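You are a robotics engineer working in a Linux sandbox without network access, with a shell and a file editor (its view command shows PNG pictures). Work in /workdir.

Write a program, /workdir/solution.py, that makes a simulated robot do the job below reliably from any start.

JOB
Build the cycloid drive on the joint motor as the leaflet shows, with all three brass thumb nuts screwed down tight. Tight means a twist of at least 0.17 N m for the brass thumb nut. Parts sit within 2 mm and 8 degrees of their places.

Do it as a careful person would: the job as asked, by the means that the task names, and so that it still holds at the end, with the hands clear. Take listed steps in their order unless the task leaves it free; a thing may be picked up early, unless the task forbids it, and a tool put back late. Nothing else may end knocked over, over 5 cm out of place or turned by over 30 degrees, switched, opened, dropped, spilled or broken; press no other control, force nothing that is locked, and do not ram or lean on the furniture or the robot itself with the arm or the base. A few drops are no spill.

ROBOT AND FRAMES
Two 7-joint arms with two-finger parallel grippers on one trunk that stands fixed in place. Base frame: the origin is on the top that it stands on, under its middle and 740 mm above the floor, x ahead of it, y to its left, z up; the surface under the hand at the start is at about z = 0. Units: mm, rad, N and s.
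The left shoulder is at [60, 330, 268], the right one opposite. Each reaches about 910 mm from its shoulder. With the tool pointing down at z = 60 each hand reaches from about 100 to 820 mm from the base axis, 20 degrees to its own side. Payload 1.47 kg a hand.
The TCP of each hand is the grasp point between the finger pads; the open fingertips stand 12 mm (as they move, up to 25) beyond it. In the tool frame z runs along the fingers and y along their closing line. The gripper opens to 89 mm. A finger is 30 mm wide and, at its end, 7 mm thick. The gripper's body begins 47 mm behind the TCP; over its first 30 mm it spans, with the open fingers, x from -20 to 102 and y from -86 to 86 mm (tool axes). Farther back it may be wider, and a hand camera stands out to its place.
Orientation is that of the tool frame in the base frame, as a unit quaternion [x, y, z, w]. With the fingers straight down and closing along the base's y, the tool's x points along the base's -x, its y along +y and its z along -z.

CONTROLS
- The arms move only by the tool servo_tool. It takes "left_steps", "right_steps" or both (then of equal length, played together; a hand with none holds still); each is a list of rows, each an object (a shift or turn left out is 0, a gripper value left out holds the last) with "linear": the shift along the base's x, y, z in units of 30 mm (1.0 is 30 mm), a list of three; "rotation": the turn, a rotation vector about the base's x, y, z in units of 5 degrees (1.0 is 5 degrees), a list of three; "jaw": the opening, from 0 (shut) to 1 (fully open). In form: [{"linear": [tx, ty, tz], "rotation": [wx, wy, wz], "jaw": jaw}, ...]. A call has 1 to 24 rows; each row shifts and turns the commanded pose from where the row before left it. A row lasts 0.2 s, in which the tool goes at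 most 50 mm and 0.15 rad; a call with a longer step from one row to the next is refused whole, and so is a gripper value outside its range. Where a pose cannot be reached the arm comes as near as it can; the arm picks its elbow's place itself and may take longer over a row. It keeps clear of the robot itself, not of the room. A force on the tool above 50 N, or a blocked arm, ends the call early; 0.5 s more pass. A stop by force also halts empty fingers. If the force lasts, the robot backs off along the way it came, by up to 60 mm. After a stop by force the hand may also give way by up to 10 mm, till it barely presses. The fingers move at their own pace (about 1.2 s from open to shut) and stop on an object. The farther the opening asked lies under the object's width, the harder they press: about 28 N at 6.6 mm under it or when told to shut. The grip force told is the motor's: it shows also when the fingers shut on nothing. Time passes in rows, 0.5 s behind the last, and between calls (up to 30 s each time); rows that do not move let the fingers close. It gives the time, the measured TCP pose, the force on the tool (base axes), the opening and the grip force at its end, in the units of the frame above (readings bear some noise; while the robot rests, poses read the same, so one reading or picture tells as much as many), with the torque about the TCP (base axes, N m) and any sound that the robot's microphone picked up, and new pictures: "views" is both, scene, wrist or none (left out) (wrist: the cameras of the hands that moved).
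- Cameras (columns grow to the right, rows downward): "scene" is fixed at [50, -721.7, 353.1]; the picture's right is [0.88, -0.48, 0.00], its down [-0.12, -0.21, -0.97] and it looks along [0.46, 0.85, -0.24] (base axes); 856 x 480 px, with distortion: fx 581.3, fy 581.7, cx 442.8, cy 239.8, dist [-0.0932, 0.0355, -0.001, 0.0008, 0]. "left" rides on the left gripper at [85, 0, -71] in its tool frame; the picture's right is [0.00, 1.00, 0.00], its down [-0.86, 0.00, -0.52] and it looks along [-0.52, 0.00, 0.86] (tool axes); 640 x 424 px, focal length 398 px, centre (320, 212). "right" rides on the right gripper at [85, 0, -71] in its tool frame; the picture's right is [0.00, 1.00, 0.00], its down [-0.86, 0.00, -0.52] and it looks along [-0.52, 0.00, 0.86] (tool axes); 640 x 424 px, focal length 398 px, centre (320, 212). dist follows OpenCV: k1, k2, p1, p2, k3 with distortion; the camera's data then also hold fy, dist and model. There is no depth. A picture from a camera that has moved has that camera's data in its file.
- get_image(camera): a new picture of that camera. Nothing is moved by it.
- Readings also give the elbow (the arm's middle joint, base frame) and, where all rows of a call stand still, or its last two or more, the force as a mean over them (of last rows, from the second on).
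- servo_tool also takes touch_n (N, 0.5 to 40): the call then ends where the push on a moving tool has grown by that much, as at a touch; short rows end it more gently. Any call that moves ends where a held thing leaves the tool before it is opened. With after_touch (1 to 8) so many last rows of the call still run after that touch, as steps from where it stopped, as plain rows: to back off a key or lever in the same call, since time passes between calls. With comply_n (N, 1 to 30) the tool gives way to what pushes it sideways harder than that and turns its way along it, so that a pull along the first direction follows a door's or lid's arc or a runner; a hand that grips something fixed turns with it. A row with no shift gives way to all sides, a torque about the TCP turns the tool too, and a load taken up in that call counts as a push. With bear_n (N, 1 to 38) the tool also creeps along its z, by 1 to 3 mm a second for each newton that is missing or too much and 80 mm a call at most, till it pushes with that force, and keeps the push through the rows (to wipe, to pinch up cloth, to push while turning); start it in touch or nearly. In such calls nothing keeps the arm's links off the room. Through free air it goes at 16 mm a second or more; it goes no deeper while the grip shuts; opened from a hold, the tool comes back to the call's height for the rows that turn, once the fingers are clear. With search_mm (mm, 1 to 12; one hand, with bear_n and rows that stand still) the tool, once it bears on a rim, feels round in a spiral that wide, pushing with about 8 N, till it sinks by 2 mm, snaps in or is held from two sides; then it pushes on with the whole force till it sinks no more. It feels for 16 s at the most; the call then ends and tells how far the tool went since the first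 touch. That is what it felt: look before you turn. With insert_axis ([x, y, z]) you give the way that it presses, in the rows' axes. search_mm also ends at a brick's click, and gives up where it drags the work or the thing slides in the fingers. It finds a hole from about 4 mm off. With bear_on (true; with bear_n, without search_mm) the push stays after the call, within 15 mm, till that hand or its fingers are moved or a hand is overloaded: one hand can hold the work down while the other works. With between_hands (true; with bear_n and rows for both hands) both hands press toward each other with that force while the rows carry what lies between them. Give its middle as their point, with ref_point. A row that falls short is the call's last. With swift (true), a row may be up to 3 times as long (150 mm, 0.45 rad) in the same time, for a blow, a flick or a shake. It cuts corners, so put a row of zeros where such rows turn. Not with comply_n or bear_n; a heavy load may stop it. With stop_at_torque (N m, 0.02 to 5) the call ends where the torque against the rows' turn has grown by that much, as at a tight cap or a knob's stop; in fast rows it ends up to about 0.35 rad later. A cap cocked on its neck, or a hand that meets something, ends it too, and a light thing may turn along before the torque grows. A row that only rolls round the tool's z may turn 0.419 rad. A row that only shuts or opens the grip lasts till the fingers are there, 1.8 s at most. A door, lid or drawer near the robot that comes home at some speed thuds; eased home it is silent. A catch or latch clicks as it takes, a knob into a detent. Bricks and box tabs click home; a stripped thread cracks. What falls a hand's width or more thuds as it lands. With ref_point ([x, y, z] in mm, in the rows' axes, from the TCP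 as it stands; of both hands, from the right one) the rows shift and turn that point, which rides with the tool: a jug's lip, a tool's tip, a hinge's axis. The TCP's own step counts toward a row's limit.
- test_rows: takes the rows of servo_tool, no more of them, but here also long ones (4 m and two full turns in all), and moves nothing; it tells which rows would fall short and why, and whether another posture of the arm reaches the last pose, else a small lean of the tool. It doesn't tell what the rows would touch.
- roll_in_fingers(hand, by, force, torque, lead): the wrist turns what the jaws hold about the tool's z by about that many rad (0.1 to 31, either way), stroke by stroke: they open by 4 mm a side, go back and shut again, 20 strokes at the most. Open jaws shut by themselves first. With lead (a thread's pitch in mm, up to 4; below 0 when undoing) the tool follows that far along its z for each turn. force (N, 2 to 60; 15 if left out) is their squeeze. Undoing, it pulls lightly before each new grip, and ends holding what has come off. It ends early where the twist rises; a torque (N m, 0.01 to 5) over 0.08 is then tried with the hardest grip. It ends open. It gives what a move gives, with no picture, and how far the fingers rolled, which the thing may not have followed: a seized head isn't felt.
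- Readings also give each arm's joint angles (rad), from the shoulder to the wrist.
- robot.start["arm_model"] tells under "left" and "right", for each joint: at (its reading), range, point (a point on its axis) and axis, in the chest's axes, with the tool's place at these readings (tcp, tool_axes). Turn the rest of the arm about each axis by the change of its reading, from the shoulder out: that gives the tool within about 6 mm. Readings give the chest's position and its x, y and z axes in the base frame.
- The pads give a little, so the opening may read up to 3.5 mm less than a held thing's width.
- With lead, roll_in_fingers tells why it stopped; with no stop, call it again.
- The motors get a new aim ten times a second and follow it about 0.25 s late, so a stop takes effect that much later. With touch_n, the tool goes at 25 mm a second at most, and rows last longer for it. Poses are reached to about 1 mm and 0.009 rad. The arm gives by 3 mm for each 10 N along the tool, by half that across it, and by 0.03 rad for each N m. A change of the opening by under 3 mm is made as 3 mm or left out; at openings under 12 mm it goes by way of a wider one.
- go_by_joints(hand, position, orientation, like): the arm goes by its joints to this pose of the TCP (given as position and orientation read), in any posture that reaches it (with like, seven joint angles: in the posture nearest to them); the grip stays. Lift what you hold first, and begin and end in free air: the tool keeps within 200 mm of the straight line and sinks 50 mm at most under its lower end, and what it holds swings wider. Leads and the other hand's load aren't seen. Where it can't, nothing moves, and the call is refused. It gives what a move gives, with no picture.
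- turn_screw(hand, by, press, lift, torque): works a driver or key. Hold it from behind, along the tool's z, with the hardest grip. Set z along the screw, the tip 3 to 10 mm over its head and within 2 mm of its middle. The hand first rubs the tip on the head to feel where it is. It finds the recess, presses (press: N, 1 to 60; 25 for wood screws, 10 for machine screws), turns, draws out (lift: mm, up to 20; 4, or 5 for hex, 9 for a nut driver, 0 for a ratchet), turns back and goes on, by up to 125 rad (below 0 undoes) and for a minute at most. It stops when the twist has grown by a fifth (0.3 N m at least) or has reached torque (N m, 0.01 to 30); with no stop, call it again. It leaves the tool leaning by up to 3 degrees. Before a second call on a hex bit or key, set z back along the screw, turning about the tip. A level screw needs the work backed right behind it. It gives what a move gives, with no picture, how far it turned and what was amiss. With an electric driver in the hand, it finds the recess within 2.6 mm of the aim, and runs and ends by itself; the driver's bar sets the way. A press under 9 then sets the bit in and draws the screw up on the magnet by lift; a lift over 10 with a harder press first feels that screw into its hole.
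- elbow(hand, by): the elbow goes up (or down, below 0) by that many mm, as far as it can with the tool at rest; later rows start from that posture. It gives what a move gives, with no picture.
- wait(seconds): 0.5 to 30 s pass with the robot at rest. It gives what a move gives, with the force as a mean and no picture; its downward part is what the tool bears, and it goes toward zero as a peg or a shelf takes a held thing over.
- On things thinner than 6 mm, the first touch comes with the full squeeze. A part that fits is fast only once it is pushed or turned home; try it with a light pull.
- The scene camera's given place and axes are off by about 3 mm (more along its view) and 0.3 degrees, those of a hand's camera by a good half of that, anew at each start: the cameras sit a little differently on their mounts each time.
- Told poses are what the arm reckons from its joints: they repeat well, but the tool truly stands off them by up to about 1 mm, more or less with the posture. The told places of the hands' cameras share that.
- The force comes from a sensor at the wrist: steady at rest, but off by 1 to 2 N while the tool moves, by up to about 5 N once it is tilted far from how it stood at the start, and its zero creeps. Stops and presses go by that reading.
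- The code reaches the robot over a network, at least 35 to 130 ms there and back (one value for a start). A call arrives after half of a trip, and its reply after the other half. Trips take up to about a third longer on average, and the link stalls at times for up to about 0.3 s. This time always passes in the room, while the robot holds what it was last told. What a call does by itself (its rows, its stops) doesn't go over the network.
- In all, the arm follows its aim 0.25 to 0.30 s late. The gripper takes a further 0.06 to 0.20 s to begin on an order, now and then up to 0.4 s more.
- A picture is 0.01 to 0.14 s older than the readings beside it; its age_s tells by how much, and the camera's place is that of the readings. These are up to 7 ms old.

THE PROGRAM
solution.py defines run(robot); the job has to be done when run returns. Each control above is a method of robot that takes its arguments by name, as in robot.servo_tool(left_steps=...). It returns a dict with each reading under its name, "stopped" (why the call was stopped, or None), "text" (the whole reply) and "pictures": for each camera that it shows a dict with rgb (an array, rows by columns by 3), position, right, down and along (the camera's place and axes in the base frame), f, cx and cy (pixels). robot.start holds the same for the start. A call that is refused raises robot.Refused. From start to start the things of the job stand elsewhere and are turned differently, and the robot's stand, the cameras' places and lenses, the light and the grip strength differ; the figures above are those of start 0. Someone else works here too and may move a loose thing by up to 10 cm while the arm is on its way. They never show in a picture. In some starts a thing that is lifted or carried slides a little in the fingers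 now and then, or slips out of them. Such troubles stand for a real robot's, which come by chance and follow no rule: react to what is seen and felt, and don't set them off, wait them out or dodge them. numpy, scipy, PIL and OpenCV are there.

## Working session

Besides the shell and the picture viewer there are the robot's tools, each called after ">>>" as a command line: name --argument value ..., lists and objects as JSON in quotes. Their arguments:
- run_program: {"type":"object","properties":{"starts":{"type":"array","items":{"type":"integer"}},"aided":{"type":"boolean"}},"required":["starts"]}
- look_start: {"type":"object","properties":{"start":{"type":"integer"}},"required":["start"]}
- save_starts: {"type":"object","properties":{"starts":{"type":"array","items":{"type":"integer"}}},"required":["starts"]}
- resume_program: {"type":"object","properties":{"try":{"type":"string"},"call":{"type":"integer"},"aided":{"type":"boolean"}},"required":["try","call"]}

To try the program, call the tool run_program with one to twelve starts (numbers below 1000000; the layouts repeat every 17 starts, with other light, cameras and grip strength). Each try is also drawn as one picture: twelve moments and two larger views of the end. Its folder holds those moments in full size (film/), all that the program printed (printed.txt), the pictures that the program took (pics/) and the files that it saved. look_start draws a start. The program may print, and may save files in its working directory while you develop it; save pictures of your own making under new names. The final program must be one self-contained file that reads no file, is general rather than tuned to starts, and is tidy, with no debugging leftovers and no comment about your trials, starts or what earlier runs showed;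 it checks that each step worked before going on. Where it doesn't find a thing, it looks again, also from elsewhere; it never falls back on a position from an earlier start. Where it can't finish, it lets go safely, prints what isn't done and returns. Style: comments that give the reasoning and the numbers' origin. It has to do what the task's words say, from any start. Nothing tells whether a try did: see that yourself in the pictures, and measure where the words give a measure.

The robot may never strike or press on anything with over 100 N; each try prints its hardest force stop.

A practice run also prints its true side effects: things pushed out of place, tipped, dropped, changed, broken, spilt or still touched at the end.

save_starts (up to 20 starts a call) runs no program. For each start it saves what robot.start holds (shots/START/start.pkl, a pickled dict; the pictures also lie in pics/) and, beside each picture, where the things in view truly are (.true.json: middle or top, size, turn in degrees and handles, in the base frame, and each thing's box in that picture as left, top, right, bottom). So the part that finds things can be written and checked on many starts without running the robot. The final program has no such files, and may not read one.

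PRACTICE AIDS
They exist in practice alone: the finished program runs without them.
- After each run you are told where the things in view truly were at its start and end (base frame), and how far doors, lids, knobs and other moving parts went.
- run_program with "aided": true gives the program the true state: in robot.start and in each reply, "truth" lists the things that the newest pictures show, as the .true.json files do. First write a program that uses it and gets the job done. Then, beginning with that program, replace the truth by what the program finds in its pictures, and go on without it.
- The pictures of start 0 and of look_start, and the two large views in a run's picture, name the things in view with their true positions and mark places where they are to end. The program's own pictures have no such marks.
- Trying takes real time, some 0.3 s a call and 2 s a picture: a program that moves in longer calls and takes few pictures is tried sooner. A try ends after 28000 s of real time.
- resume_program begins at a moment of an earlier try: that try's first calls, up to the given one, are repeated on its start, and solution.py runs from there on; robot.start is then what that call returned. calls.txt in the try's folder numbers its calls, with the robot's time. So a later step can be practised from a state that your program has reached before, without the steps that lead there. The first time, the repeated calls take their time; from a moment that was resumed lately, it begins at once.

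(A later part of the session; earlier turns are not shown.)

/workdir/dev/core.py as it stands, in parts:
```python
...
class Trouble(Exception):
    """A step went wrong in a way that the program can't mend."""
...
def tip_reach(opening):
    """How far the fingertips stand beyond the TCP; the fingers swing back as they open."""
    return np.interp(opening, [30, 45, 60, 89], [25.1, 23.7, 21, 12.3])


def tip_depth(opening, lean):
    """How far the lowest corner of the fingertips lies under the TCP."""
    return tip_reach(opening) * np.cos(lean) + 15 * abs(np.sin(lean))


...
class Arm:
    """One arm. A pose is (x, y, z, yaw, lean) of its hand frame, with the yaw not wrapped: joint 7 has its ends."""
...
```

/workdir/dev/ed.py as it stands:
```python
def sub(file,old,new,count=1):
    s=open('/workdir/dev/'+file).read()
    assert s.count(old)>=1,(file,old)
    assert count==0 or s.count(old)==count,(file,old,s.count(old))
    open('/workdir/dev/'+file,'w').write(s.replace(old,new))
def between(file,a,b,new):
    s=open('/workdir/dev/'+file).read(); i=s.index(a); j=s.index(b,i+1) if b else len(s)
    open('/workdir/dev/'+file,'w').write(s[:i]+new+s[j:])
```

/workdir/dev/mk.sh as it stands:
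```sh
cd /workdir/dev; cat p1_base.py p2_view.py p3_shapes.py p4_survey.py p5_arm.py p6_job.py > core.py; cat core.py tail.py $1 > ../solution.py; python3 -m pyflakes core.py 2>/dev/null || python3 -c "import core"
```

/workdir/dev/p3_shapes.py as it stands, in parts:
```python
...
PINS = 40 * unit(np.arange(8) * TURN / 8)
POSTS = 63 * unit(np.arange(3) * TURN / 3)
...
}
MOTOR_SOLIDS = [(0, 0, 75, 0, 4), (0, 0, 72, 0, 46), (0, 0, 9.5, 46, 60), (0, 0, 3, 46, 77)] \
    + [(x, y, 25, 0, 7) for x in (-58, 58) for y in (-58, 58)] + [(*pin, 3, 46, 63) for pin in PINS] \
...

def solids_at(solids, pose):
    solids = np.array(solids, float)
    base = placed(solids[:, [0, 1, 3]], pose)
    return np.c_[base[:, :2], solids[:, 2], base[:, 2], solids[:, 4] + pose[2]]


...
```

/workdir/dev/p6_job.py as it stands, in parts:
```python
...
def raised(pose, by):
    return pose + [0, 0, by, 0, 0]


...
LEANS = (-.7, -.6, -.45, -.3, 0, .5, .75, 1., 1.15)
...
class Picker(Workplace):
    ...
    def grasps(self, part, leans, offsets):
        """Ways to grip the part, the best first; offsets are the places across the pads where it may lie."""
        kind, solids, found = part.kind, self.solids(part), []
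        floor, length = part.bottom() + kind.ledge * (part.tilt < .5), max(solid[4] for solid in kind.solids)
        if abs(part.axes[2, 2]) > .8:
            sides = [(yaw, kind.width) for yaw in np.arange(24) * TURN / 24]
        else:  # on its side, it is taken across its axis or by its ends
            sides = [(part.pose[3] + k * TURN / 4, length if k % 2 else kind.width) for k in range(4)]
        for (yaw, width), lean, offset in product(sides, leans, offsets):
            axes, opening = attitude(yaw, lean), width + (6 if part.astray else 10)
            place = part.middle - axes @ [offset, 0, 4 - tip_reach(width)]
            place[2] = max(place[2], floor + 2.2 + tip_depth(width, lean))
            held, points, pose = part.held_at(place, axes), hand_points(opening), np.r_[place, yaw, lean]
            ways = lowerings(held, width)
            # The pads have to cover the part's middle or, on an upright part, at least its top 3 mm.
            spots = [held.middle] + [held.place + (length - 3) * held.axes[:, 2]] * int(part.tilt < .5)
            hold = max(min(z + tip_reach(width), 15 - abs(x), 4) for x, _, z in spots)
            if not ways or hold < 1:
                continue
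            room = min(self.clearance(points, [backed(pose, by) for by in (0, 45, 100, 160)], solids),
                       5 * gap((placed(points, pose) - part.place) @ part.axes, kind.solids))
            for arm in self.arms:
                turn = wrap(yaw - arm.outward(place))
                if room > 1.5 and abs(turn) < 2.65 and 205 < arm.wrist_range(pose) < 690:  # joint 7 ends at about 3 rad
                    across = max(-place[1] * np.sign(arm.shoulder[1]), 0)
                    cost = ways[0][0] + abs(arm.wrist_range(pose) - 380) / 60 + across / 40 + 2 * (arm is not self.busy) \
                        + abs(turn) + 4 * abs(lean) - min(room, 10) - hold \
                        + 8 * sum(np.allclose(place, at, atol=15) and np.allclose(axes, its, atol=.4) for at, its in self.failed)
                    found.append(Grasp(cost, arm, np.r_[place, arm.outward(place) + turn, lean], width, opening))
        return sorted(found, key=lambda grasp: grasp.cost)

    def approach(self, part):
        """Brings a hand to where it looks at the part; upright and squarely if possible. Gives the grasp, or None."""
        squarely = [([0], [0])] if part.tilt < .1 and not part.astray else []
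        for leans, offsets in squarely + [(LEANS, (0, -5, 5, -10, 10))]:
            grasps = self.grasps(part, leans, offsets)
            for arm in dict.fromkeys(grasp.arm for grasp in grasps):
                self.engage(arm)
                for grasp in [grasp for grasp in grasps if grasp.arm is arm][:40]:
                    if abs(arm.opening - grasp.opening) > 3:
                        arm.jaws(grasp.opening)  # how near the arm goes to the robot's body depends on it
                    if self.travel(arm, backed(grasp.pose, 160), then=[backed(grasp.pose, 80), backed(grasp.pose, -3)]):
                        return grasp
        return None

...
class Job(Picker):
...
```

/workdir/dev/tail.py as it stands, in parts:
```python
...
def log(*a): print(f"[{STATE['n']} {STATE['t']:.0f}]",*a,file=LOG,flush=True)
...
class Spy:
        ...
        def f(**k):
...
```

```bash
cd /workdir/dev; cat exp_stress.py; grep -h -B3 "left the tool" ../runs/0[0-2][0-9]_*/log.txt ../runs/031*/log.txt 2>/dev/null | grep -E "left the tool| pick " | cut -c1-130 | head -40
```

```text
# practice only: lets parts go on the way, to exercise the recovery
DROPS={'roller':3,'small bearing':1,'disc':1,'hub':1,'large bearing':1,'cover':1,'nut':2}; ROLLERS=3; NUTS=2
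RNG=np.random.default_rng(int(time.time()*1000)%2**32)
_carry=Job.carry; _play=Arm.play; ARMED={'on':False,'last':False}
def carry(self,arm,seat):
    ARMED['on']=DROPS[seat.name]>0 and not ARMED['last']; ARMED['last']=ARMED['on']
    try: return _carry(self,arm,seat)
    finally: ARMED['on']=False
def play(self,frames,opening=None,**o):
    if not(ARMED['on'] and self.held): return _play(self,frames,opening,**o)
    ARMED['on']=False; DROPS[self.held.name]-=1; k=int(len(frames)*RNG.uniform(0,1)**.6); name=self.held.name; self.held=None
    if k>1: _play(self,frames[:k-1])
    _play(self,frames[max(k-1,0):k+1],opening=self.span+8); log('DROPPED',name,self.place); self.aim=self.place,self.axes
    raise Missed
Job.carry=carry; Arm.play=play
_build=Job.build; COUNT={'roller':0,'nut':0}
def build(self,name,at,yaw=0.):
    if name in COUNT:
        COUNT[name]+=1
        if COUNT[name]>{'roller':ROLLERS,'nut':NUTS}[name]: return
    return _build(self,name,at,yaw)
Job.build=build
def screw_down(self,arm):
    arm.held=None; arm.read(self.robot.roll_in_fingers(hand=arm.side,by=6,force=15,torque=.25,lead=1),anew=True); return True
Job.screw_down=screw_down
_sits=Job.sits
def sits(self,arm,seat):
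    if seat.name=='nut': seat=Part('nut',np.r_[seat.place[:2],81.5],seat.axes)
    return _sits(self,arm,seat)
Job.sits=sits
[57 102]    servo_tool left {} [388.0, 99.2, 134.8] [-0.5, -0.2, -0.2] 0.0 stopped in row 7 (left hand): the held thing left the t
[187 269]    servo_tool left {} [514.5, 204.3, 134.3] [-0.2, -0.6, 0.1] 0.0 stopped in row 5 (left hand): the held thing left the 
[343 722]    servo_tool right {} [150.7, 232.2, 79.4] [-0.4, 0.6, 0.4] 0.0 stopped in row 3 (right hand): the held thing left the 
[110 155]    servo_tool left {} [317.7, 78.5, 134.5] [-0.2, -0.1, -0.2] 0.0 stopped in row 9 (left hand): the held thing left the 
[242 338]    servo_tool left {} [255.5, 40.3, 134.0] [-0.3, -0.2, -0.1] 0.0 stopped in row 7 (left hand): the held thing left the 
[267 302] pick roller [  0.03  -0.   -20.92] tilt 0.00 yaw -0.00 w 13.9 at [363.3 354.   44. ]
[271 307]    servo_tool left {} [380.1, 153.1, 51.4] [-0.4, -0.8, -0.1] 0.0 stopped in row 14 (left hand): the held thing left the
[691 1324] pick nut* [  9.44  -0.   -22.05] tilt 0.01 yaw -0.79 w 24.0 at [295.3 -32.8 107.7]
[693 1326]    servo_tool right {} [291.8, -52.5, 126.5] [0.1, -0.2, -0.2] 0.0 stopped in row 3 (right hand): the held thing left t
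[789 1455] pick nut* [  9.73   0.   -20.06] tilt 0.01 yaw -1.04 w 23.1 at [297.4 -35.1 107. ]
[791 1457]    servo_tool right {} [291.2, -60.9, 124.1] [-0.6, -0.2, -0.1] 0.0 stopped in row 3 (right hand): the held thing left 
[880 1572]    servo_tool right {} [298.4, -32.4, 149.0] [-0.6, -0.3, -0.6] 0.0 stopped in row 4 (right hand): the held thing left 
[967 1690]    servo_tool right {} [296.0, -30.9, 149.0] [-0.9, -0.8, -0.4] 0.0 stopped in row 4 (right hand): the held thing left 
[1053 1806]    servo_tool right {} [298.9, -33.7, 148.0] [-1.0, -1.0, -0.6] 0.0 stopped in row 4 (right hand): the held thing left
[1143 1929] pick nut* [  9.65   0.   -20.87] tilt 0.01 yaw -1.05 w 23.1 at [298.  -33.8 108. ]
[1145 1930]    servo_tool right {} [293.4, -54.2, 125.7] [-1.0, -0.9, -0.3] 0.0 stopped in row 3 (right hand): the held thing left
[1235 2049]    servo_tool right {} [296.7, -32.1, 148.2] [-0.7, -0.6, -0.7] 0.0 stopped in row 4 (right hand): the held thing left
[1323 2167]    servo_tool right {} [298.0, -32.7, 148.7] [-1.1, -0.4, -0.4] 0.0 stopped in row 4 (right hand): the held thing left
[1409 2284]    servo_tool right {} [298.3, -33.3, 149.5] [-1.6, -0.9, -0.7] 0.0 stopped in row 4 (right hand): the held thing left
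[1498 2404]    servo_tool right {} [297.1, -31.6, 150.1] [-1.9, -0.3, -0.2] 0.0 stopped in row 4 (right hand): the held thing left
[1584 2519]    servo_tool left {} [298.6, -16.0, 146.8] [-0.2, -1.4, -0.9] 0.0 stopped in row 4 (left hand): the held thing left t
[1674 2639] pick nut* [ 10.05   0.   -21.15] tilt 0.01 yaw -1.04 w 23.1 at [297.5 -34.6 107.8]
[1678 2641]    servo_tool right {} [297.7, -47.1, 126.2] [-1.8, -0.6, -0.7] 0.0 stopped in row 3 (right hand): the held thing left
[312 410] pick roller [  0.22  -0.   -24.73] tilt 0.30 yaw 0.81 w 13.6 at [163.6 226.2  73.2]
[314 412]    servo_tool left {} [243.8, 141.5, 47.0] [-0.4, 0.0, 0.0] 0.0 stopped in row 9 (left hand): the held thing left the to
[82 112] pick roller [  0.16   0.   -21.53] tilt 0.00 yaw -0.52 w 13.5 at [450.9 -24.9  44.6]
[86 115]    servo_tool right {} [415.9, 2.6, 123.0] [0.1, -0.2, -0.8] 0.0 stopped in row 7 (right hand): the held thing left the t
[591 1204]    servo_tool left {'touch_n': 10} [428.4, 256.3, 45.1] [0.1, 0.2, -0.3] 0.0 stopped in row 5 (left hand): the held thi
[575 726]    servo_tool right {'touch_n': 10} [319.3, -356.3, 82.9] [-0.5, 0.4, -0.1] 0.0 stopped in row 6 (right hand): the held 
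```

```bash
cd /workdir/dev; python3 - <<'E'
from ed import *
between('p3_shapes.py','MOTOR_SOLIDS =','def solids_at','''PLATE_SOLIDS = [(x, y, 16, 0, 6) for x, y in product(range(-60, 61, 15), repeat=2) if 60 in (abs(x), abs(y))] \\
    + [(x, y, 8, 0, 7) for x, y in product((-68, 68), repeat=2)]
MOTOR_SOLIDS = PLATE_SOLIDS + [(0, 0, 72, 0, 46), (0, 0, 9.5, 46, 60), (0, 0, 3, 46, 77)] \\
    + [(*pin, 3, 46, 63) for pin in PINS] + [(*post, radius, 46, top) for post in POSTS for radius, top in ((6, 71), (3, 89))]


''')
sub('p6_job.py','''        """Ways to grip the part, the best first; offsets are the places across the pads where it may lie."""''','''        """Ways to grip the part, the best first. An offset is how far across the pads it lies, and how far the hand is raised."""''')
sub('p6_job.py','for (yaw, width), lean, offset in product(sides, leans, offsets):','for (yaw, width), lean, (aside, rise) in product(sides, leans, offsets):')
sub('p6_job.py','''[offset, 0, 4 - tip_reach(width)]
            place[2] = max(place[2], floor + 2.2 + tip_depth(width, lean))''','''[aside, 0, 4 - tip_reach(width)]
            place[2] = max(place[2], floor + 2.2 + tip_depth(width, lean)) + rise''')
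sub('p6_job.py','''[([0], [0])] if''','''[([0], [(0, 0), (0, 5)])] if''')
sub('p6_job.py','''[(LEANS, (0, -5, 5, -10, 10))]''','''[(LEANS, [*product((0, -5, 5, -10, 10), (0, 3)), (0, 6)])]''')
sub('p6_job.py','''+ abs(turn) + 4 * abs(lean) - min(room, 10) - hold''','''+ abs(turn) + 4 * abs(lean) + rise - min(room, 10) - hold''')
E
cat > exp_rollers.py <<'E'
# practice only: lets parts go on the way, to exercise the recovery
RNG=np.random.default_rng(int(time.time()*1000)%2**32)
_carry=Job.carry; _play=Arm.play; ARMED={'on':False,'due':False,'surveys':0}
def carry(self,arm,seat):
    ARMED['on']=ARMED['due']; ARMED['due']=False
    try: return _carry(self,arm,seat)
    finally: ARMED['on']=False
def play(self,frames,opening=None,**o):
    if not(ARMED['on'] and self.held): return _play(self,frames,opening,**o)
    ARMED['on']=False; name=self.held.name; self.held=None
    d=np.cumsum(np.linalg.norm(np.diff([self.place]+[f[0] for f in frames],axis=0),axis=1)); k=min(int(np.searchsorted(d,RNG.uniform(.15,1)*min(300,d[-1]))),len(frames)-1)
    if k>1: _play(self,frames[:k-1])
    _play(self,frames[max(k-1,0):k+1],opening=self.span+8); log('DROPPED',name,self.place); self.aim=self.place,self.axes
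    raise Missed
Job.carry=carry; Arm.play=play
_survey=Job.survey
def survey(self):
    ARMED['surveys']+=1
    if ARMED['surveys']>4: raise Trouble('GAVE UP')
    _survey(self)
Job.survey=survey
_build=Job.build
def build(self,name,at,yaw=0.):
    if name not in TESTED: raise Trouble('end of test')
    ARMED.update(due=True,surveys=0)
    try: return _build(self,name,at,yaw)
    except Trouble as e:
        log('BUILD False',name,e); self.wanted[name]-=1
Job.build=build
TESTED=['roller']
E
sh mk.sh exp_rollers.py
```

```text
(no output)
```

>>> run_program --starts '[30,32,33,34]' --aided true

```text
start 30: the program ran to its end; ended at 1357 s after 1186 calls; force stops 0; side effects: none; picture: runs/034_start30/film.png
truly, at the start (base frame, mm): bronze roller middle [229.0, 239.0, 7.0], turned 33.0 degrees; bronze roller middle [405.0, -196.0, 7.0], turned -73.0 degrees; bronze roller middle [397.0, 27.0, 7.0], turned -38.0 degrees; bronze roller middle [442.0, 121.0, 7.0], turned 74.0 degrees; bronze roller middle [226.0, -145.0, 7.0], turned 162.0 degrees; bronze roller middle [305.0, 168.0, 7.0], turned -155.0 degrees; bronze roller middle [345.0, 205.0, 7.0], turned 18.0 degrees; bronze roller middle [125.0, 135.0, 7.0], turned 129.0 degrees; small bearing middle [152.0, 3.0, 7.0], turned -133.0 degrees; large bearing middle [253.0, 50.0, 5.0], turned -134.0 degrees; lobed disc middle [487.0, -63.0, 9.0], turned 62.0 degrees; output hub middle [495.0, -291.0, 25.0], turned -57.0 degrees; three-armed cover middle [286.0, -241.0, 9.0], turned -175.0 degrees; brass thumb nut middle [157.0, 58.0, 7.0], turned 35.0 degrees; brass thumb nut middle [299.0, 227.0, 7.0], turned 91.0 degrees; brass thumb nut middle [447.0, 304.0, 7.0], turned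 85.0 degrees
truly, at the end (base frame, mm): bronze roller middle [363.0, -99.0, 53.0], turned 18.0 degrees; bronze roller middle [363.0, -42.0, 53.0], turned 69.0 degrees; bronze roller middle [335.0, -30.0, 53.0], turned -150.0 degrees; bronze roller middle [307.0, -42.0, 53.0], turned 133.0 degrees; bronze roller middle [375.0, -70.0, 53.0], turned 124.0 degrees; bronze roller middle [295.0, -70.0, 53.0], turned -167.0 degrees; bronze roller middle [306.0, -98.0, 53.0], turned -57.0 degrees; bronze roller middle [335.0, -110.0, 53.0], turned 130.0 degrees; small bearing middle [152.0, 3.0, 7.0], turned -133.0 degrees; large bearing middle [253.0, 50.0, 5.0], turned -134.0 degrees; lobed disc middle [487.0, -63.0, 9.0], turned 62.0 degrees; output hub middle [495.0, -291.0, 25.0], turned -57.0 degrees; three-armed cover middle [286.0, -241.0, 9.0], turned -175.0 degrees; brass thumb nut middle [157.0, 58.0, 7.0], turned 35.0 degrees; brass thumb nut middle [299.0, 227.0, 7.0], turned 91.0 degrees; brass thumb nut middle [447.0, 304.0, 7.0], turned 85.0 degrees
Not finished: end of test. Still to be put on: {'small bearing': 1, 'disc': 1, 'hub': 1, 'large bearing': 1, 'cover': 1, 'nut': 3}

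start 32: the program ran to its end; ended at 2120 s after 1433 calls; force stops 1, the hardest at 50 N; side effects: none; picture: runs/034_start32/film.png
truly, at the start (base frame, mm): bronze roller middle [440.0, 46.0, 7.0], turned 155.0 degrees; bronze roller middle [562.0, 344.0, 7.0], turned 116.0 degrees; bronze roller middle [437.0, 408.0, 7.0], turned -35.0 degrees; bronze roller middle [344.0, 260.0, 7.0], turned 118.0 degrees; bronze roller middle [441.0, 110.0, 7.0], turned -166.0 degrees; bronze roller middle [394.0, 248.0, 7.0], turned -65.0 degrees; small bearing middle [478.0, -8.0, 7.0], turned 13.0 degrees; large bearing middle [377.0, -107.0, 5.0], turned -30.0 degrees; lobed disc middle [212.0, -53.0, 9.0], turned 162.0 degrees; output hub middle [284.0, -158.0, 25.0], turned -24.0 degrees; three-armed cover middle [455.0, -243.0, 9.0], turned 159.0 degrees; brass thumb nut middle [295.0, 276.0, 7.0], turned -165.0 degrees; brass thumb nut middle [384.0, 424.0, 7.0], turned -76.0 degrees; cycloid drive leaflet middle [636.0, 82.0, 133.0], turned -96.0 degrees
truly, at the end (base frame, mm): 
Not finished: end of test. Still to be put on: {'small bearing': 1, 'disc': 1, 'hub': 1, 'large bearing': 1, 'cover': 1, 'nut': 3}

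start 33: the program ran to its end; ended at 1612 s after 1110 calls; force stops 0; side effects: none; picture: runs/034_start33/film.png
truly, at the start (base frame, mm): bronze roller middle [409.0, 46.0, 7.0], turned 67.0 degrees; bronze roller middle [246.0, 265.0, 7.0], turned 33.0 degrees; bronze roller middle [365.0, 129.0, 7.0], turned 121.0 degrees; bronze roller middle [400.0, 123.0, 7.0], turned -152.0 degrees; bronze roller middle [293.0, 108.0, 7.0], turned 3.0 degrees; bronze roller middle [373.0, 53.0, 7.0], turned 10.0 degrees; bronze roller middle [201.0, 16.0, 7.0], turned 90.0 degrees; bronze roller middle [520.0, 43.0, 7.0], turned -154.0 degrees; small bearing middle [206.0, -135.0, 7.0], turned -44.0 degrees; large bearing middle [179.0, -239.0, 5.0], turned 169.0 degrees; lobed disc middle [329.0, -267.0, 9.0], turned -43.0 degrees; output hub middle [508.0, -76.0, 25.0], turned -37.0 degrees; three-armed cover middle [476.0, -285.0, 9.0], turned -98.0 degrees; brass thumb nut middle [148.0, -39.0, 7.0], turned -5.0 degrees; brass thumb nut middle [341.0, 211.0, 7.0], turned 142.0 degrees; brass thumb nut middle [421.0, 242.0, 7.0], turned 160.0 degrees
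truly, at the end (base frame, mm): bronze roller middle [364.0, -42.0, 53.0], turned 57.0 degrees; bronze roller middle [335.0, -110.0, 53.0], turned 178.0 degrees; bronze roller middle [295.0, -70.0, 53.0], turned 8.0 degrees; bronze roller middle [310.0, -71.0, 53.0], turned -74.0 degrees; bronze roller middle [305.0, -57.0, 53.0], turned 172.0 degrees; bronze roller middle [375.0, -70.0, 53.0], turned -104.0 degrees; bronze roller middle [335.0, -30.0, 53.0], turned -28.0 degrees; bronze roller middle [307.0, -98.0, 53.0], turned 137.0 degrees; small bearing middle [206.0, -135.0, 7.0], turned -44.0 degrees; large bearing middle [179.0, -239.0, 5.0], turned 169.0 degrees; lobed disc middle [329.0, -267.0, 9.0], turned -43.0 degrees; output hub middle [508.0, -76.0, 25.0], turned -37.0 degrees; three-armed cover middle [476.0, -285.0, 9.0], turned -98.0 degrees; brass thumb nut middle [148.0, -39.0, 7.0], turned -5.0 degrees; brass thumb nut middle [341.0, 211.0, 7.0], turned 142.0 degrees; brass thumb nut middle [421.0, 242.0, 7.0], turned 160.0 degrees
Not finished: end of test. Still to be put on: {'small bearing': 1, 'disc': 1, 'hub': 1, 'large bearing': 1, 'cover': 1, 'nut': 3}

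start 34: the program ran to its end; ended at 2632 s after 1599 calls; force stops 0; side effects: pressed on wally- with the arm or base; picture: runs/034_start34/film.png
truly, at the start (base frame, mm): bronze roller middle [397.0, 255.0, 7.0], turned -110.0 degrees; bronze roller middle [221.0, 187.0, 7.0], turned 36.0 degrees; bronze roller middle [102.0, 256.0, 7.0], turned 118.0 degrees; bronze roller middle [553.0, 265.0, 7.0], turned 132.0 degrees; bronze roller middle [392.0, 136.0, 7.0], turned -126.0 degrees; bronze roller middle [360.0, 454.0, 7.0], turned 80.0 degrees; bronze roller middle [363.0, 354.0, 7.0], turned -90.0 degrees; bronze roller middle [425.0, 188.0, 7.0], turned -5.0 degrees; small bearing middle [266.0, -175.0, 7.0], turned 74.0 degrees; large bearing middle [488.0, 17.0, 5.0], turned -72.0 degrees; lobed disc middle [332.0, -166.0, 9.0], turned -86.0 degrees; output hub middle [174.0, -219.0, 25.0], turned 143.0 degrees; three-armed cover middle [471.0, -170.0, 9.0], turned -89.0 degrees; brass thumb nut middle [198.0, -113.0, 7.0], turned 128.0 degrees; brass thumb nut middle [421.0, 374.0, 7.0], turned -65.0 degrees; brass thumb nut middle [262.0, 131.0, 7.0], turned -130.0 degrees
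truly, at the end (base frame, mm): bronze roller middle [326.0, 54.0, 53.0], turned 169.0 degrees; bronze roller middle [363.0, 58.0, 53.0], turned -22.0 degrees; bronze roller middle [307.0, 2.0, 53.0], turned 104.0 degrees; bronze roller middle [295.0, 30.0, 53.0], turned 138.0 degrees; bronze roller middle [335.0, 70.0, 53.0], turned -8.0 degrees; bronze roller middle [363.0, 1.0, 53.0], turned 15.0 degrees; bronze roller middle [335.0, -10.0, 53.0], turned -156.0 degrees; bronze roller middle [375.0, 30.0, 53.0], turned 32.0 degrees; small bearing middle [266.0, -175.0, 7.0], turned 74.0 degrees; large bearing middle [488.0, 17.0, 5.0], turned -72.0 degrees; lobed disc middle [332.0, -166.0, 9.0], turned -86.0 degrees; output hub middle [174.0, -219.0, 25.0], turned 143.0 degrees; three-armed cover middle [471.0, -170.0, 9.0], turned -89.0 degrees; brass thumb nut middle [198.0, -113.0, 7.0], turned 128.0 degrees; brass thumb nut middle [421.0, 374.0, 7.0], turned -65.0 degrees; brass thumb nut middle [262.0, 131.0, 7.0], turned -130.0 degrees
Not finished: end of test. Still to be put on: {'small bearing': 1, 'disc': 1, 'hub': 1, 'large bearing': 1, 'cover': 1, 'nut': 3}
```

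```bash
cd /workdir/dev; for r in 034_start30 034_start32 034_start33 034_start34; do echo == $r; grep -E "DROPPED|hunt|NONE|False|set_aside|REPLAN|left the tool|above 50|blocked|pick None|examine RAISED|cpu|REFUSED" ../runs/$r/log.txt | sed 's/  */ /g' | cut -c1-125; done
```

```text
== 034_start30
[88 124] DROPPED roller [381.8 -54.3 122.3]
[160 231] hunt roller* [382.42 -41.61 52.4 ] tilt 0.03 yaw -0.00
[178 272] set_aside roller [465.37 11.44 7. ] tilt 0.00 yaw -0.09 hand [472.7 17.61 108.46 0.7 0. ]
[220 318] DROPPED roller [ 400. -144.5 83.1]
[293 409] DROPPED roller [382.8 -12.1 95.9]
[333 467] examine REPLAN
[334 468] pick None
[353 492] set_aside roller [465.37 11.44 7. ] tilt 0.00 yaw 2.35 hand [403.45 75.19 59. -0.8 1.15]
[402 557] DROPPED roller [405.9 59. 43.3]
[441 611] examine REPLAN
[442 612] pick None
[459 637] set_aside roller [423.15 81.56 7. ] tilt 0.00 yaw 3.05 hand [335.45 90.36 59.56 -0.1 1.15]
[505 695] DROPPED roller [321. 89.5 45.8]
[587 804] DROPPED roller [362.5 84.8 44.4]
[816 926] servo_tool left {} [131.2, 126.8, 188.9] [0.2, -0.3, 0.2] 24.1 stopped in row 1 (left hand): the arm was blocked (f
[819 929] servo_tool left {} [133.1, 127.5, 188.9] [0.2, -0.4, 0.3] 24.1 stopped in row 1 (left hand): the arm was blocked (f
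[821 930] servo_tool left {} [134.1, 128.2, 189.1] [0.4, -0.3, 0.3] 24.1 stopped in row 1 (left hand): the arm was blocked (f
[831 946] set_aside roller [200.48 111.22 7. ] tilt 0.00 yaw 0.31 hand [206.08 102.5 107.4 -1. -0. ]
[850 973] DROPPED roller [248.9 31.9 73.2]
[890 1034] examine RAISED Missed()
[962 1136] hunt roller* [241.23 44.98 16.28] tilt 0.05 yaw -0.00
[980 1173] set_aside roller [218.76 -18.08 7. ] tilt 0.00 yaw 0.06 hand [214.45 -26.54 108.53 1.1 0. ]
[1109 1257] set_aside roller [258.86 162.5 7. ] tilt 0.00 yaw -0.18 hand [280.49 144.29 107.28 -0.7 -0.3 ]
[1126 1276] DROPPED roller [349. -27.8 110. ]
[1128 1282] servo_tool left {} [422.6, 161.6, 360.4] [0.2, -0.3, 0.6] 21.8 stopped in row 22 (left hand): the arm was blocked
[1186 1357] cpu 224 grip 28.6 28.4 elbow y (455.0, 816, [131.2, 126.8, 188.9])
== 034_start32
[89 134] DROPPED roller [374.9 80.6 125. ]
[162 240] hunt roller* [345.47 137.75 52.81] tilt 1.56 yaw 1.40
[183 284] set_aside roller [350. 330. 7.] tilt 0.00 yaw -2.13 hand [302.45 255.95 59.49 1. 1.15]
[231 343] DROPPED roller [389.8 194.7 54.5]
[271 399] examine REPLAN
[272 400] pick None
[292 430] set_aside roller [497.8 286.07 7. ] tilt 0.00 yaw -2.74 hand [416.97 251.9 59.73 0.4 1.15]
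[403 518] set_aside roller [200.48 111.22 7. ] tilt 0.00 yaw -0.22 hand [216.65 86.03 107.69 -1. -0.3 ]
[424 549] DROPPED roller [334.9 119.7 100.5]
[499 661] hunt roller* [313.67 120.97 52.39] tilt 1.54 yaw 1.52
[499 661] approach roller* [313.67 120.97 52.39] tilt 1.54 yaw 1.52 NONE
[530 708] approach roller* [313.67 120.97 52.39] tilt 1.54 yaw 1.52 NONE
[551 736] DROPPED roller [373.8 144.4 96. ]
[625 846] hunt roller* [313. 121.01 52.2 ] tilt 1.55 yaw 1.45
[625 846] approach roller* [313. 121.01 52.2 ] tilt 1.55 yaw 1.45 NONE
[637 871] examine REPLAN
[638 872] pick None
[638 872] approach roller* [313. 121.01 52.2 ] tilt 1.55 yaw 1.45 NONE
[655 897] set_aside roller [354.74 205.39 7. ] tilt 0.00 yaw 1.24 hand [382.81 287.54 59.85 -1.9 1.15]
[655 897] approach roller* [313. 121.01 52.2 ] tilt 1.55 yaw 1.45 NONE
[687 955] insert roller False yaw -0.78 off [-0.58 -0.43 47.87] w 13.7
[692 964] set_aside roller [288.17 205.35 7. ] tilt 0.00 yaw -0.24 hand [288.43 205.89 108.16 -0.5 -0. ]
[692 964] approach roller* [313. 121.01 52.2 ] tilt 1.55 yaw 1.45 NONE
[721 1010] insert roller False yaw -0.78 off [-1.04 -1.28 47.47] w 13.7
[726 1019] set_aside roller [288.17 205.35 7. ] tilt 0.00 yaw 0.03 hand [289.04 205.56 108.66 -0.5 -0. ]
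[726 1019] approach roller* [313. 121.01 52.2 ] tilt 1.55 yaw 1.45 NONE
[754 1064] insert roller False yaw -0.77 off [-0.79 -1.28 47.96] w 13.7
[759 1073] set_aside roller [288.17 205.35 7. ] tilt 0.00 yaw 0.02 hand [289.28 205.41 108.25 -0.5 -0. ]
[759 1073] approach roller* [313. 121.01 52.2 ] tilt 1.55 yaw 1.45 NONE
[787 1115] insert roller False yaw -1.96 off [ 0.36 1.94 46.83] w 13.7
[792 1124] set_aside roller [200.48 111.22 7. ] tilt 0.00 yaw -1.48 hand [200.23 109.14 108.71 -2. -0. ]
[792 1124] approach roller* [313. 121.01 52.2 ] tilt 1.55 yaw 1.45 NONE
[826 1194] insert roller False yaw -0.79 off [-0.23 5.32 45.27] w 13.7
[831 1202] set_aside roller [288.17 205.35 7. ] tilt 0.00 yaw 0.55 hand [288.92 205.6 108.2 -0.5 -0. ]
[831 1202] approach roller* [313. 121.01 52.2 ] tilt 1.55 yaw 1.45 NONE
[862 1255] insert roller False yaw -0.80 off [-0.15 -0.17 48.51] w 13.7
[867 1263] set_aside roller [288.17 205.35 7. ] tilt 0.00 yaw 0.03 hand [288.54 205.83 108.01 -0.5 -0. ]
[867 1263] approach roller* [313. 121.01 52.2 ] tilt 1.55 yaw 1.45 NONE
[895 1309] insert roller False yaw -0.77 off [-0.92 -1.05 47.22] w 13.7
[900 1318] set_aside roller [288.17 205.35 7. ] tilt 0.00 yaw 0.02 hand [289. 205.59 108.4 -0.5 -0. ]
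[900 1318] approach roller* [313. 121.01 52.2 ] tilt 1.55 yaw 1.45 NONE
[928 1370] insert roller False yaw -0.79 off [-0.49 -0.64 48.35] w 13.7
[933 1378] set_aside roller [288.17 205.35 7. ] tilt 0.00 yaw 0.02 hand [288.49 205.84 107.67 -0.5 -0. ]
[933 1378] approach roller* [313. 121.01 52.2 ] tilt 1.55 yaw 1.45 NONE
[968 1446] insert roller False yaw -0.77 off [-0.69 -1.15 48.88] w 13.7
[973 1455] set_aside roller [288.17 205.35 7. ] tilt 0.00 yaw 0.02 hand [288.02 206.1 107.44 -0.5 -0. ]
[973 1455] approach roller* [313. 121.01 52.2 ] tilt 1.55 yaw 1.45 NONE
[1003 1500] insert roller False yaw -0.77 off [-0.94 -0.47 48.08] w 13.7
[1008 1509] set_aside roller [288.17 205.35 7. ] tilt 0.00 yaw 0.02 hand [290.17 204.97 107.63 -0.5 -0. ]
[1008 1509] approach roller* [313. 121.01 52.2 ] tilt 1.55 yaw 1.45 NONE
[1036 1559] insert roller False yaw -0.78 off [-0.95 -1.23 47.75] w 13.7
[1041 1568] set_aside roller [288.17 205.35 7. ] tilt 0.00 yaw 0.02 hand [288.51 205.84 108.47 -0.5 -0. ]
[1041 1568] BUILD False roller the roller could not be put in its place
[1041 1568] approach roller* [313. 121.01 52.2 ] tilt 1.55 yaw 1.45 NONE
[1061 1596] DROPPED roller [298. 161. 126.]
[1137 1697] DROPPED roller [439.4 292.9 44.4]
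[1178 1753] examine REPLAN
[1179 1754] pick None
[1196 1778] set_aside roller [438.1 367.94 7. ] tilt 0.00 yaw -2.04 hand [398.23 289.6 59.1 1.1 1.15]
[1252 1865] DROPPED roller [486.1 169.2 44.2]
[1328 1968] DROPPED roller [374.2 375.1 46.2]
[1367 2021] examine REPLAN
[1368 2022] pick None
[1381 2038] pick None
[1401 2069] set_aside roller [327.11 442.93 7. ] tilt 0.00 yaw -1.24 hand [355.89 358.67 59. 1.9 1.15]
[1433 2120] cpu 239 grip 23.8 19.4 elbow y (528.0, 1432, [400.9, 339.4, 360.8])
== 034_start33
[88 128] DROPPED roller [378.3 -6.5 96.8]
[127 185] examine REPLAN
[128 186] pick None
[171 235] DROPPED roller [399.2 23.2 67.4]
[244 324] DROPPED roller [247.2 -7.2 97.1]
[324 432] DROPPED roller [307.8 27.1 122.3]
[402 535] DROPPED roller [295.1 -70.1 98. ]
[474 639] hunt roller* [302.91 -56.05 51.92] tilt 0.03 yaw -0.00
[495 682] set_aside roller [218.76 -18.08 7. ] tilt 0.00 yaw -0.21 hand [223.41 -8.94 108.44 1.1 0. ]
[545 747] DROPPED roller [305.8 -97.3 123.6]
[617 853] hunt roller* [310.98 -70.32 53.04] tilt 1.54 yaw -2.88
[617 853] approach roller* [310.98 -70.32 53.04] tilt 1.54 yaw -2.88 NONE
[644 897] approach roller* [310.98 -70.32 53.04] tilt 1.54 yaw -2.88 NONE
[664 921] DROPPED roller [302.7 172. 43.8]
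[738 1026] hunt roller* [310.82 -70.25 53.46] tilt 1.51 yaw -2.89
[738 1026] approach roller* [310.82 -70.25 53.46] tilt 1.51 yaw -2.89 NONE
[751 1055] examine REPLAN
[752 1056] pick None
[752 1056] approach roller* [310.82 -70.25 53.46] tilt 1.51 yaw -2.89 NONE
[775 1091] set_aside roller [274.59 183.19 7. ] tilt 0.00 yaw 0.55 hand [350.4 228.8 59.18 -2.6 1.15]
[775 1091] approach roller* [310.82 -70.25 53.46] tilt 1.51 yaw -2.89 NONE
[803 1134] approach roller* [310.82 -70.25 53.46] tilt 1.51 yaw -2.89 NONE
[874 1228] hunt roller* [305.32 -56.16 52.56] tilt 0.02 yaw -0.00
[887 1260] examine REPLAN
[888 1261] pick None
[888 1261] approach roller* [304.85 -58.27 52.56] tilt 0.03 yaw -0.00 NONE
[960 1374] hunt roller* [310.97 -70.31 53.25] tilt 1.52 yaw -2.89
[960 1374] approach roller* [310.97 -70.31 53.25] tilt 1.52 yaw -2.89 NONE
[1034 1483] hunt roller* [310.91 -70.35 52.78] tilt 1.57 yaw 0.34
[1034 1483] approach roller* [310.91 -70.35 52.78] tilt 1.57 yaw 0.34 NONE
[1107 1596] hunt roller* [311.05 -70.2 52.72] tilt 1.54 yaw -2.80
[1107 1596] approach roller* [311.05 -70.2 52.72] tilt 1.54 yaw -2.80 NONE
[1107 1596] BUILD False roller GAVE UP
[1110 1612] cpu 321 grip 23.6 23.5 elbow y (401.0, 1, [364.7, 142.5, 346.3])
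== 034_start34
[90 135] DROPPED roller [374.1 28.5 122. ]
[163 244] hunt roller* [382.55 67.57 52.8 ] tilt 1.55 yaw -1.84
[184 286] set_aside roller [480.35 199.97 7. ] tilt 0.00 yaw -2.94 hand [393.56 182.38 60. 0.2 1.15]
[202 312] pick None
[207 316] examine RAISED Missed()
[280 412] DROPPED roller [344.6 73.2 111.3]
[355 523] hunt roller* [327.45 89.04 52.42] tilt 0.05 yaw -0.00
[367 559] examine REPLAN
[368 560] pick None
[386 597] set_aside roller [324.11 149.31 7. ] tilt 0.00 yaw -0.15 hand [330.06 156.81 111.04 0.9 0. ]
[432 651] DROPPED roller [335. 69.6 99.6]
[508 765] hunt roller* [352.89 79.2 51.87] tilt 0.05 yaw -0.00
[529 812] set_aside roller [393.48 147.82 7. ] tilt 0.00 yaw 0.33 hand [392.81 157.22 109.13 -1.5 -0. ]
[576 871] DROPPED roller [318.3 70.7 122.2]
[650 978] hunt roller* [321.02 53.96 52.85] tilt 1.53 yaw 1.39
[650 978] approach roller* [321.02 53.96 52.85] tilt 1.53 yaw 1.39 NONE
[685 1063] insert roller False yaw -0.78 off [ 1.45 0.13 48.19] w 14.1
[690 1071] set_aside roller [205.15 44.81 7. ] tilt 0.00 yaw -0.34 hand [205.52 44.15 108.27 -0.6 -0. ]
[690 1071] approach roller* [321.02 53.96 52.85] tilt 1.53 yaw 1.39 NONE
[722 1133] insert roller False yaw -0.92 off [-0.99 0.79 45.94] w 13.4
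[727 1142] set_aside roller [216.69 85.97 7. ] tilt 0.00 yaw 0.05 hand [217.18 84.59 109.96 -1. -0. ]
[727 1142] approach roller* [321.02 53.96 52.85] tilt 1.53 yaw 1.39 NONE
[759 1207] insert roller False yaw -0.93 off [ 0.44 0.14 47.9 ] w 13.4
[764 1216] set_aside roller [216.69 85.97 7. ] tilt 0.00 yaw 0.05 hand [216.32 85.94 107.75 -1. -0. ]
[764 1216] approach roller* [321.02 53.96 52.85] tilt 1.53 yaw 1.39 NONE
[797 1289] insert roller False yaw -0.78 off [-0.41 -0.12 48.04] w 13.4
[802 1297] set_aside roller [216.69 85.97 7. ] tilt 0.00 yaw 0.05 hand [216.8 85.17 108.04 -1. -0. ]
[802 1297] approach roller* [321.02 53.96 52.85] tilt 1.53 yaw 1.39 NONE
[834 1367] insert roller False yaw -0.91 off [ 0.3 -0.14 47.89] w 13.4
[839 1375] set_aside roller [216.69 85.97 7. ] tilt 0.00 yaw 0.04 hand [216.69 85.42 108.12 -1. -0. ]
[839 1375] approach roller* [321.02 53.96 52.85] tilt 1.53 yaw 1.39 NONE
[872 1445] insert roller False yaw -0.80 off [-0.22 0.39 47.72] w 14.1
[877 1453] set_aside roller [216.69 85.97 7. ] tilt 0.00 yaw 0.05 hand [216.31 85.94 107.71 -1. -0. ]
[877 1453] approach roller* [321.02 53.96 52.85] tilt 1.53 yaw 1.39 NONE
[909 1528] insert roller False yaw -0.91 off [-0.24 1.44 46.1 ] w 13.4
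[914 1536] set_aside roller [216.69 85.97 7. ] tilt 0.00 yaw 0.04 hand [217.05 84.78 109.7 -1. -0. ]
[914 1536] approach roller* [321.02 53.96 52.85] tilt 1.53 yaw 1.39 NONE
[947 1597] insert roller False yaw -0.79 off [ 0.45 -0.09 47.54] w 13.4
[952 1605] set_aside roller [216.69 85.97 7. ] tilt 0.00 yaw 0.05 hand [216.01 86.41 107.85 -1. -0. ]
[952 1605] approach roller* [321.02 53.96 52.85] tilt 1.53 yaw 1.39 NONE
[983 1670] insert roller False yaw -0.94 off [ 0.37 0.4 47.64] w 14.1
[988 1679] set_aside roller [216.69 85.97 7. ] tilt 0.00 yaw 0.04 hand [216.89 85.09 108.09 -1. -0. ]
[988 1679] approach roller* [321.02 53.96 52.85] tilt 1.53 yaw 1.39 NONE
[1020 1746] insert roller False yaw -0.79 off [ 0.02 -0.14 48.06] w 14.1
[1025 1754] set_aside roller [216.69 85.97 7. ] tilt 0.00 yaw 0.05 hand [216.5 85.68 108.43 -1. -0. ]
[1025 1754] approach roller* [321.02 53.96 52.85] tilt 1.53 yaw 1.39 NONE
[1056 1822] insert roller False yaw -0.91 off [-6.07 4.86 42.28] w 14.1
[1061 1830] set_aside roller [216.69 85.97 7. ] tilt 0.00 yaw 0.04 hand [216.48 85.69 108.49 -1. -0. ]
[1061 1830] approach roller* [321.02 53.96 52.85] tilt 1.53 yaw 1.39 NONE
[1094 1894] insert roller False yaw -0.92 off [ 0.4 -0.06 46.68] w 14.1
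[1099 1902] set_aside roller [216.69 85.97 7. ] tilt 0.00 yaw 0.05 hand [216.59 85.54 108.99 -1. -0. ]
[1099 1902] approach roller* [321.02 53.96 52.85] tilt 1.53 yaw 1.39 NONE
[1130 1961] insert roller False yaw -0.93 off [ 1.05 0.16 47.92] w 14.1
[1135 1969] set_aside roller [216.69 85.97 7. ] tilt 0.00 yaw 0.04 hand [216.48 85.67 108.02 -1. -0. ]
[1135 1969] BUILD False roller the roller could not be put in its place
[1135 1969] approach roller* [321.02 53.96 52.85] tilt 1.53 yaw 1.39 NONE
[1156 1997] DROPPED roller [254.3 56.4 81.6]
[1198 2056] examine REPLAN
[1199 2057] pick None
[1218 2084] set_aside roller [216.69 85.97 7. ] tilt 1.57 yaw 1.56 hand [206.69 85.97 108.07 0. 0. ]
[1237 2118] servo_tool left {} [316.3, 153.9, 58.3] [0.6, 0.0, 1.3] 14.1 stopped in row 15 (left hand): the arm was blocked (
[1242 2127] set_aside roller [216.69 85.97 7. ] tilt 1.57 yaw 1.67 hand [217.44 75.39 108.48 -1.5 -0. ]
[1261 2159] servo_tool left {} [312.5, 150.3, 63.8] [0.6, 0.0, 0.9] 13.4 stopped in row 14 (left hand): the arm was blocked (
[1266 2169] set_aside roller [216.69 85.97 7. ] tilt 1.57 yaw -1.55 hand [217.41 75.84 108.05 -1.5 -0. ]
[1284 2200] servo_tool left {} [316.5, 155.2, 58.2] [0.5, -0.2, 1.2] 14.1 stopped in row 15 (left hand): the arm was blocked 
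[1289 2210] set_aside roller [216.69 85.97 7. ] tilt 1.57 yaw -1.47 hand [217.36 76.51 107.95 -1.5 -0. ]
[1307 2241] servo_tool left {} [314.4, 150.7, 57.2] [0.4, 0.0, 0.8] 14.1 stopped in row 13 (left hand): the arm was blocked (
[1312 2248] servo_tool left {} [311.0, 249.9, 43.7] [0.3, -0.5, 0.9] 25.9 stopped in row 4 (left hand): the arm was blocked (
[1312 2248] set_aside roller [288.17 205.35 7. ] tilt 0.00 yaw 1.14 hand [311. 249.9 43.7 -2. 1.15]
[1361 2327] set_aside roller [288.17 205.35 7. ] tilt 0.00 yaw 0.55 hand [341.93 175.98 92.54 -0.5 -0.7 ]
[1383 2355] DROPPED roller [307.2 148.7 77.9]
[1464 2460] DROPPED roller [376.5 72.9 99. ]
[1539 2550] DROPPED roller [393.1 406. 46.4]
[1599 2632] cpu 312 grip 27.7 22.0 elbow y (541.0, 1310, [295.3, 219.9, 27.3])
```

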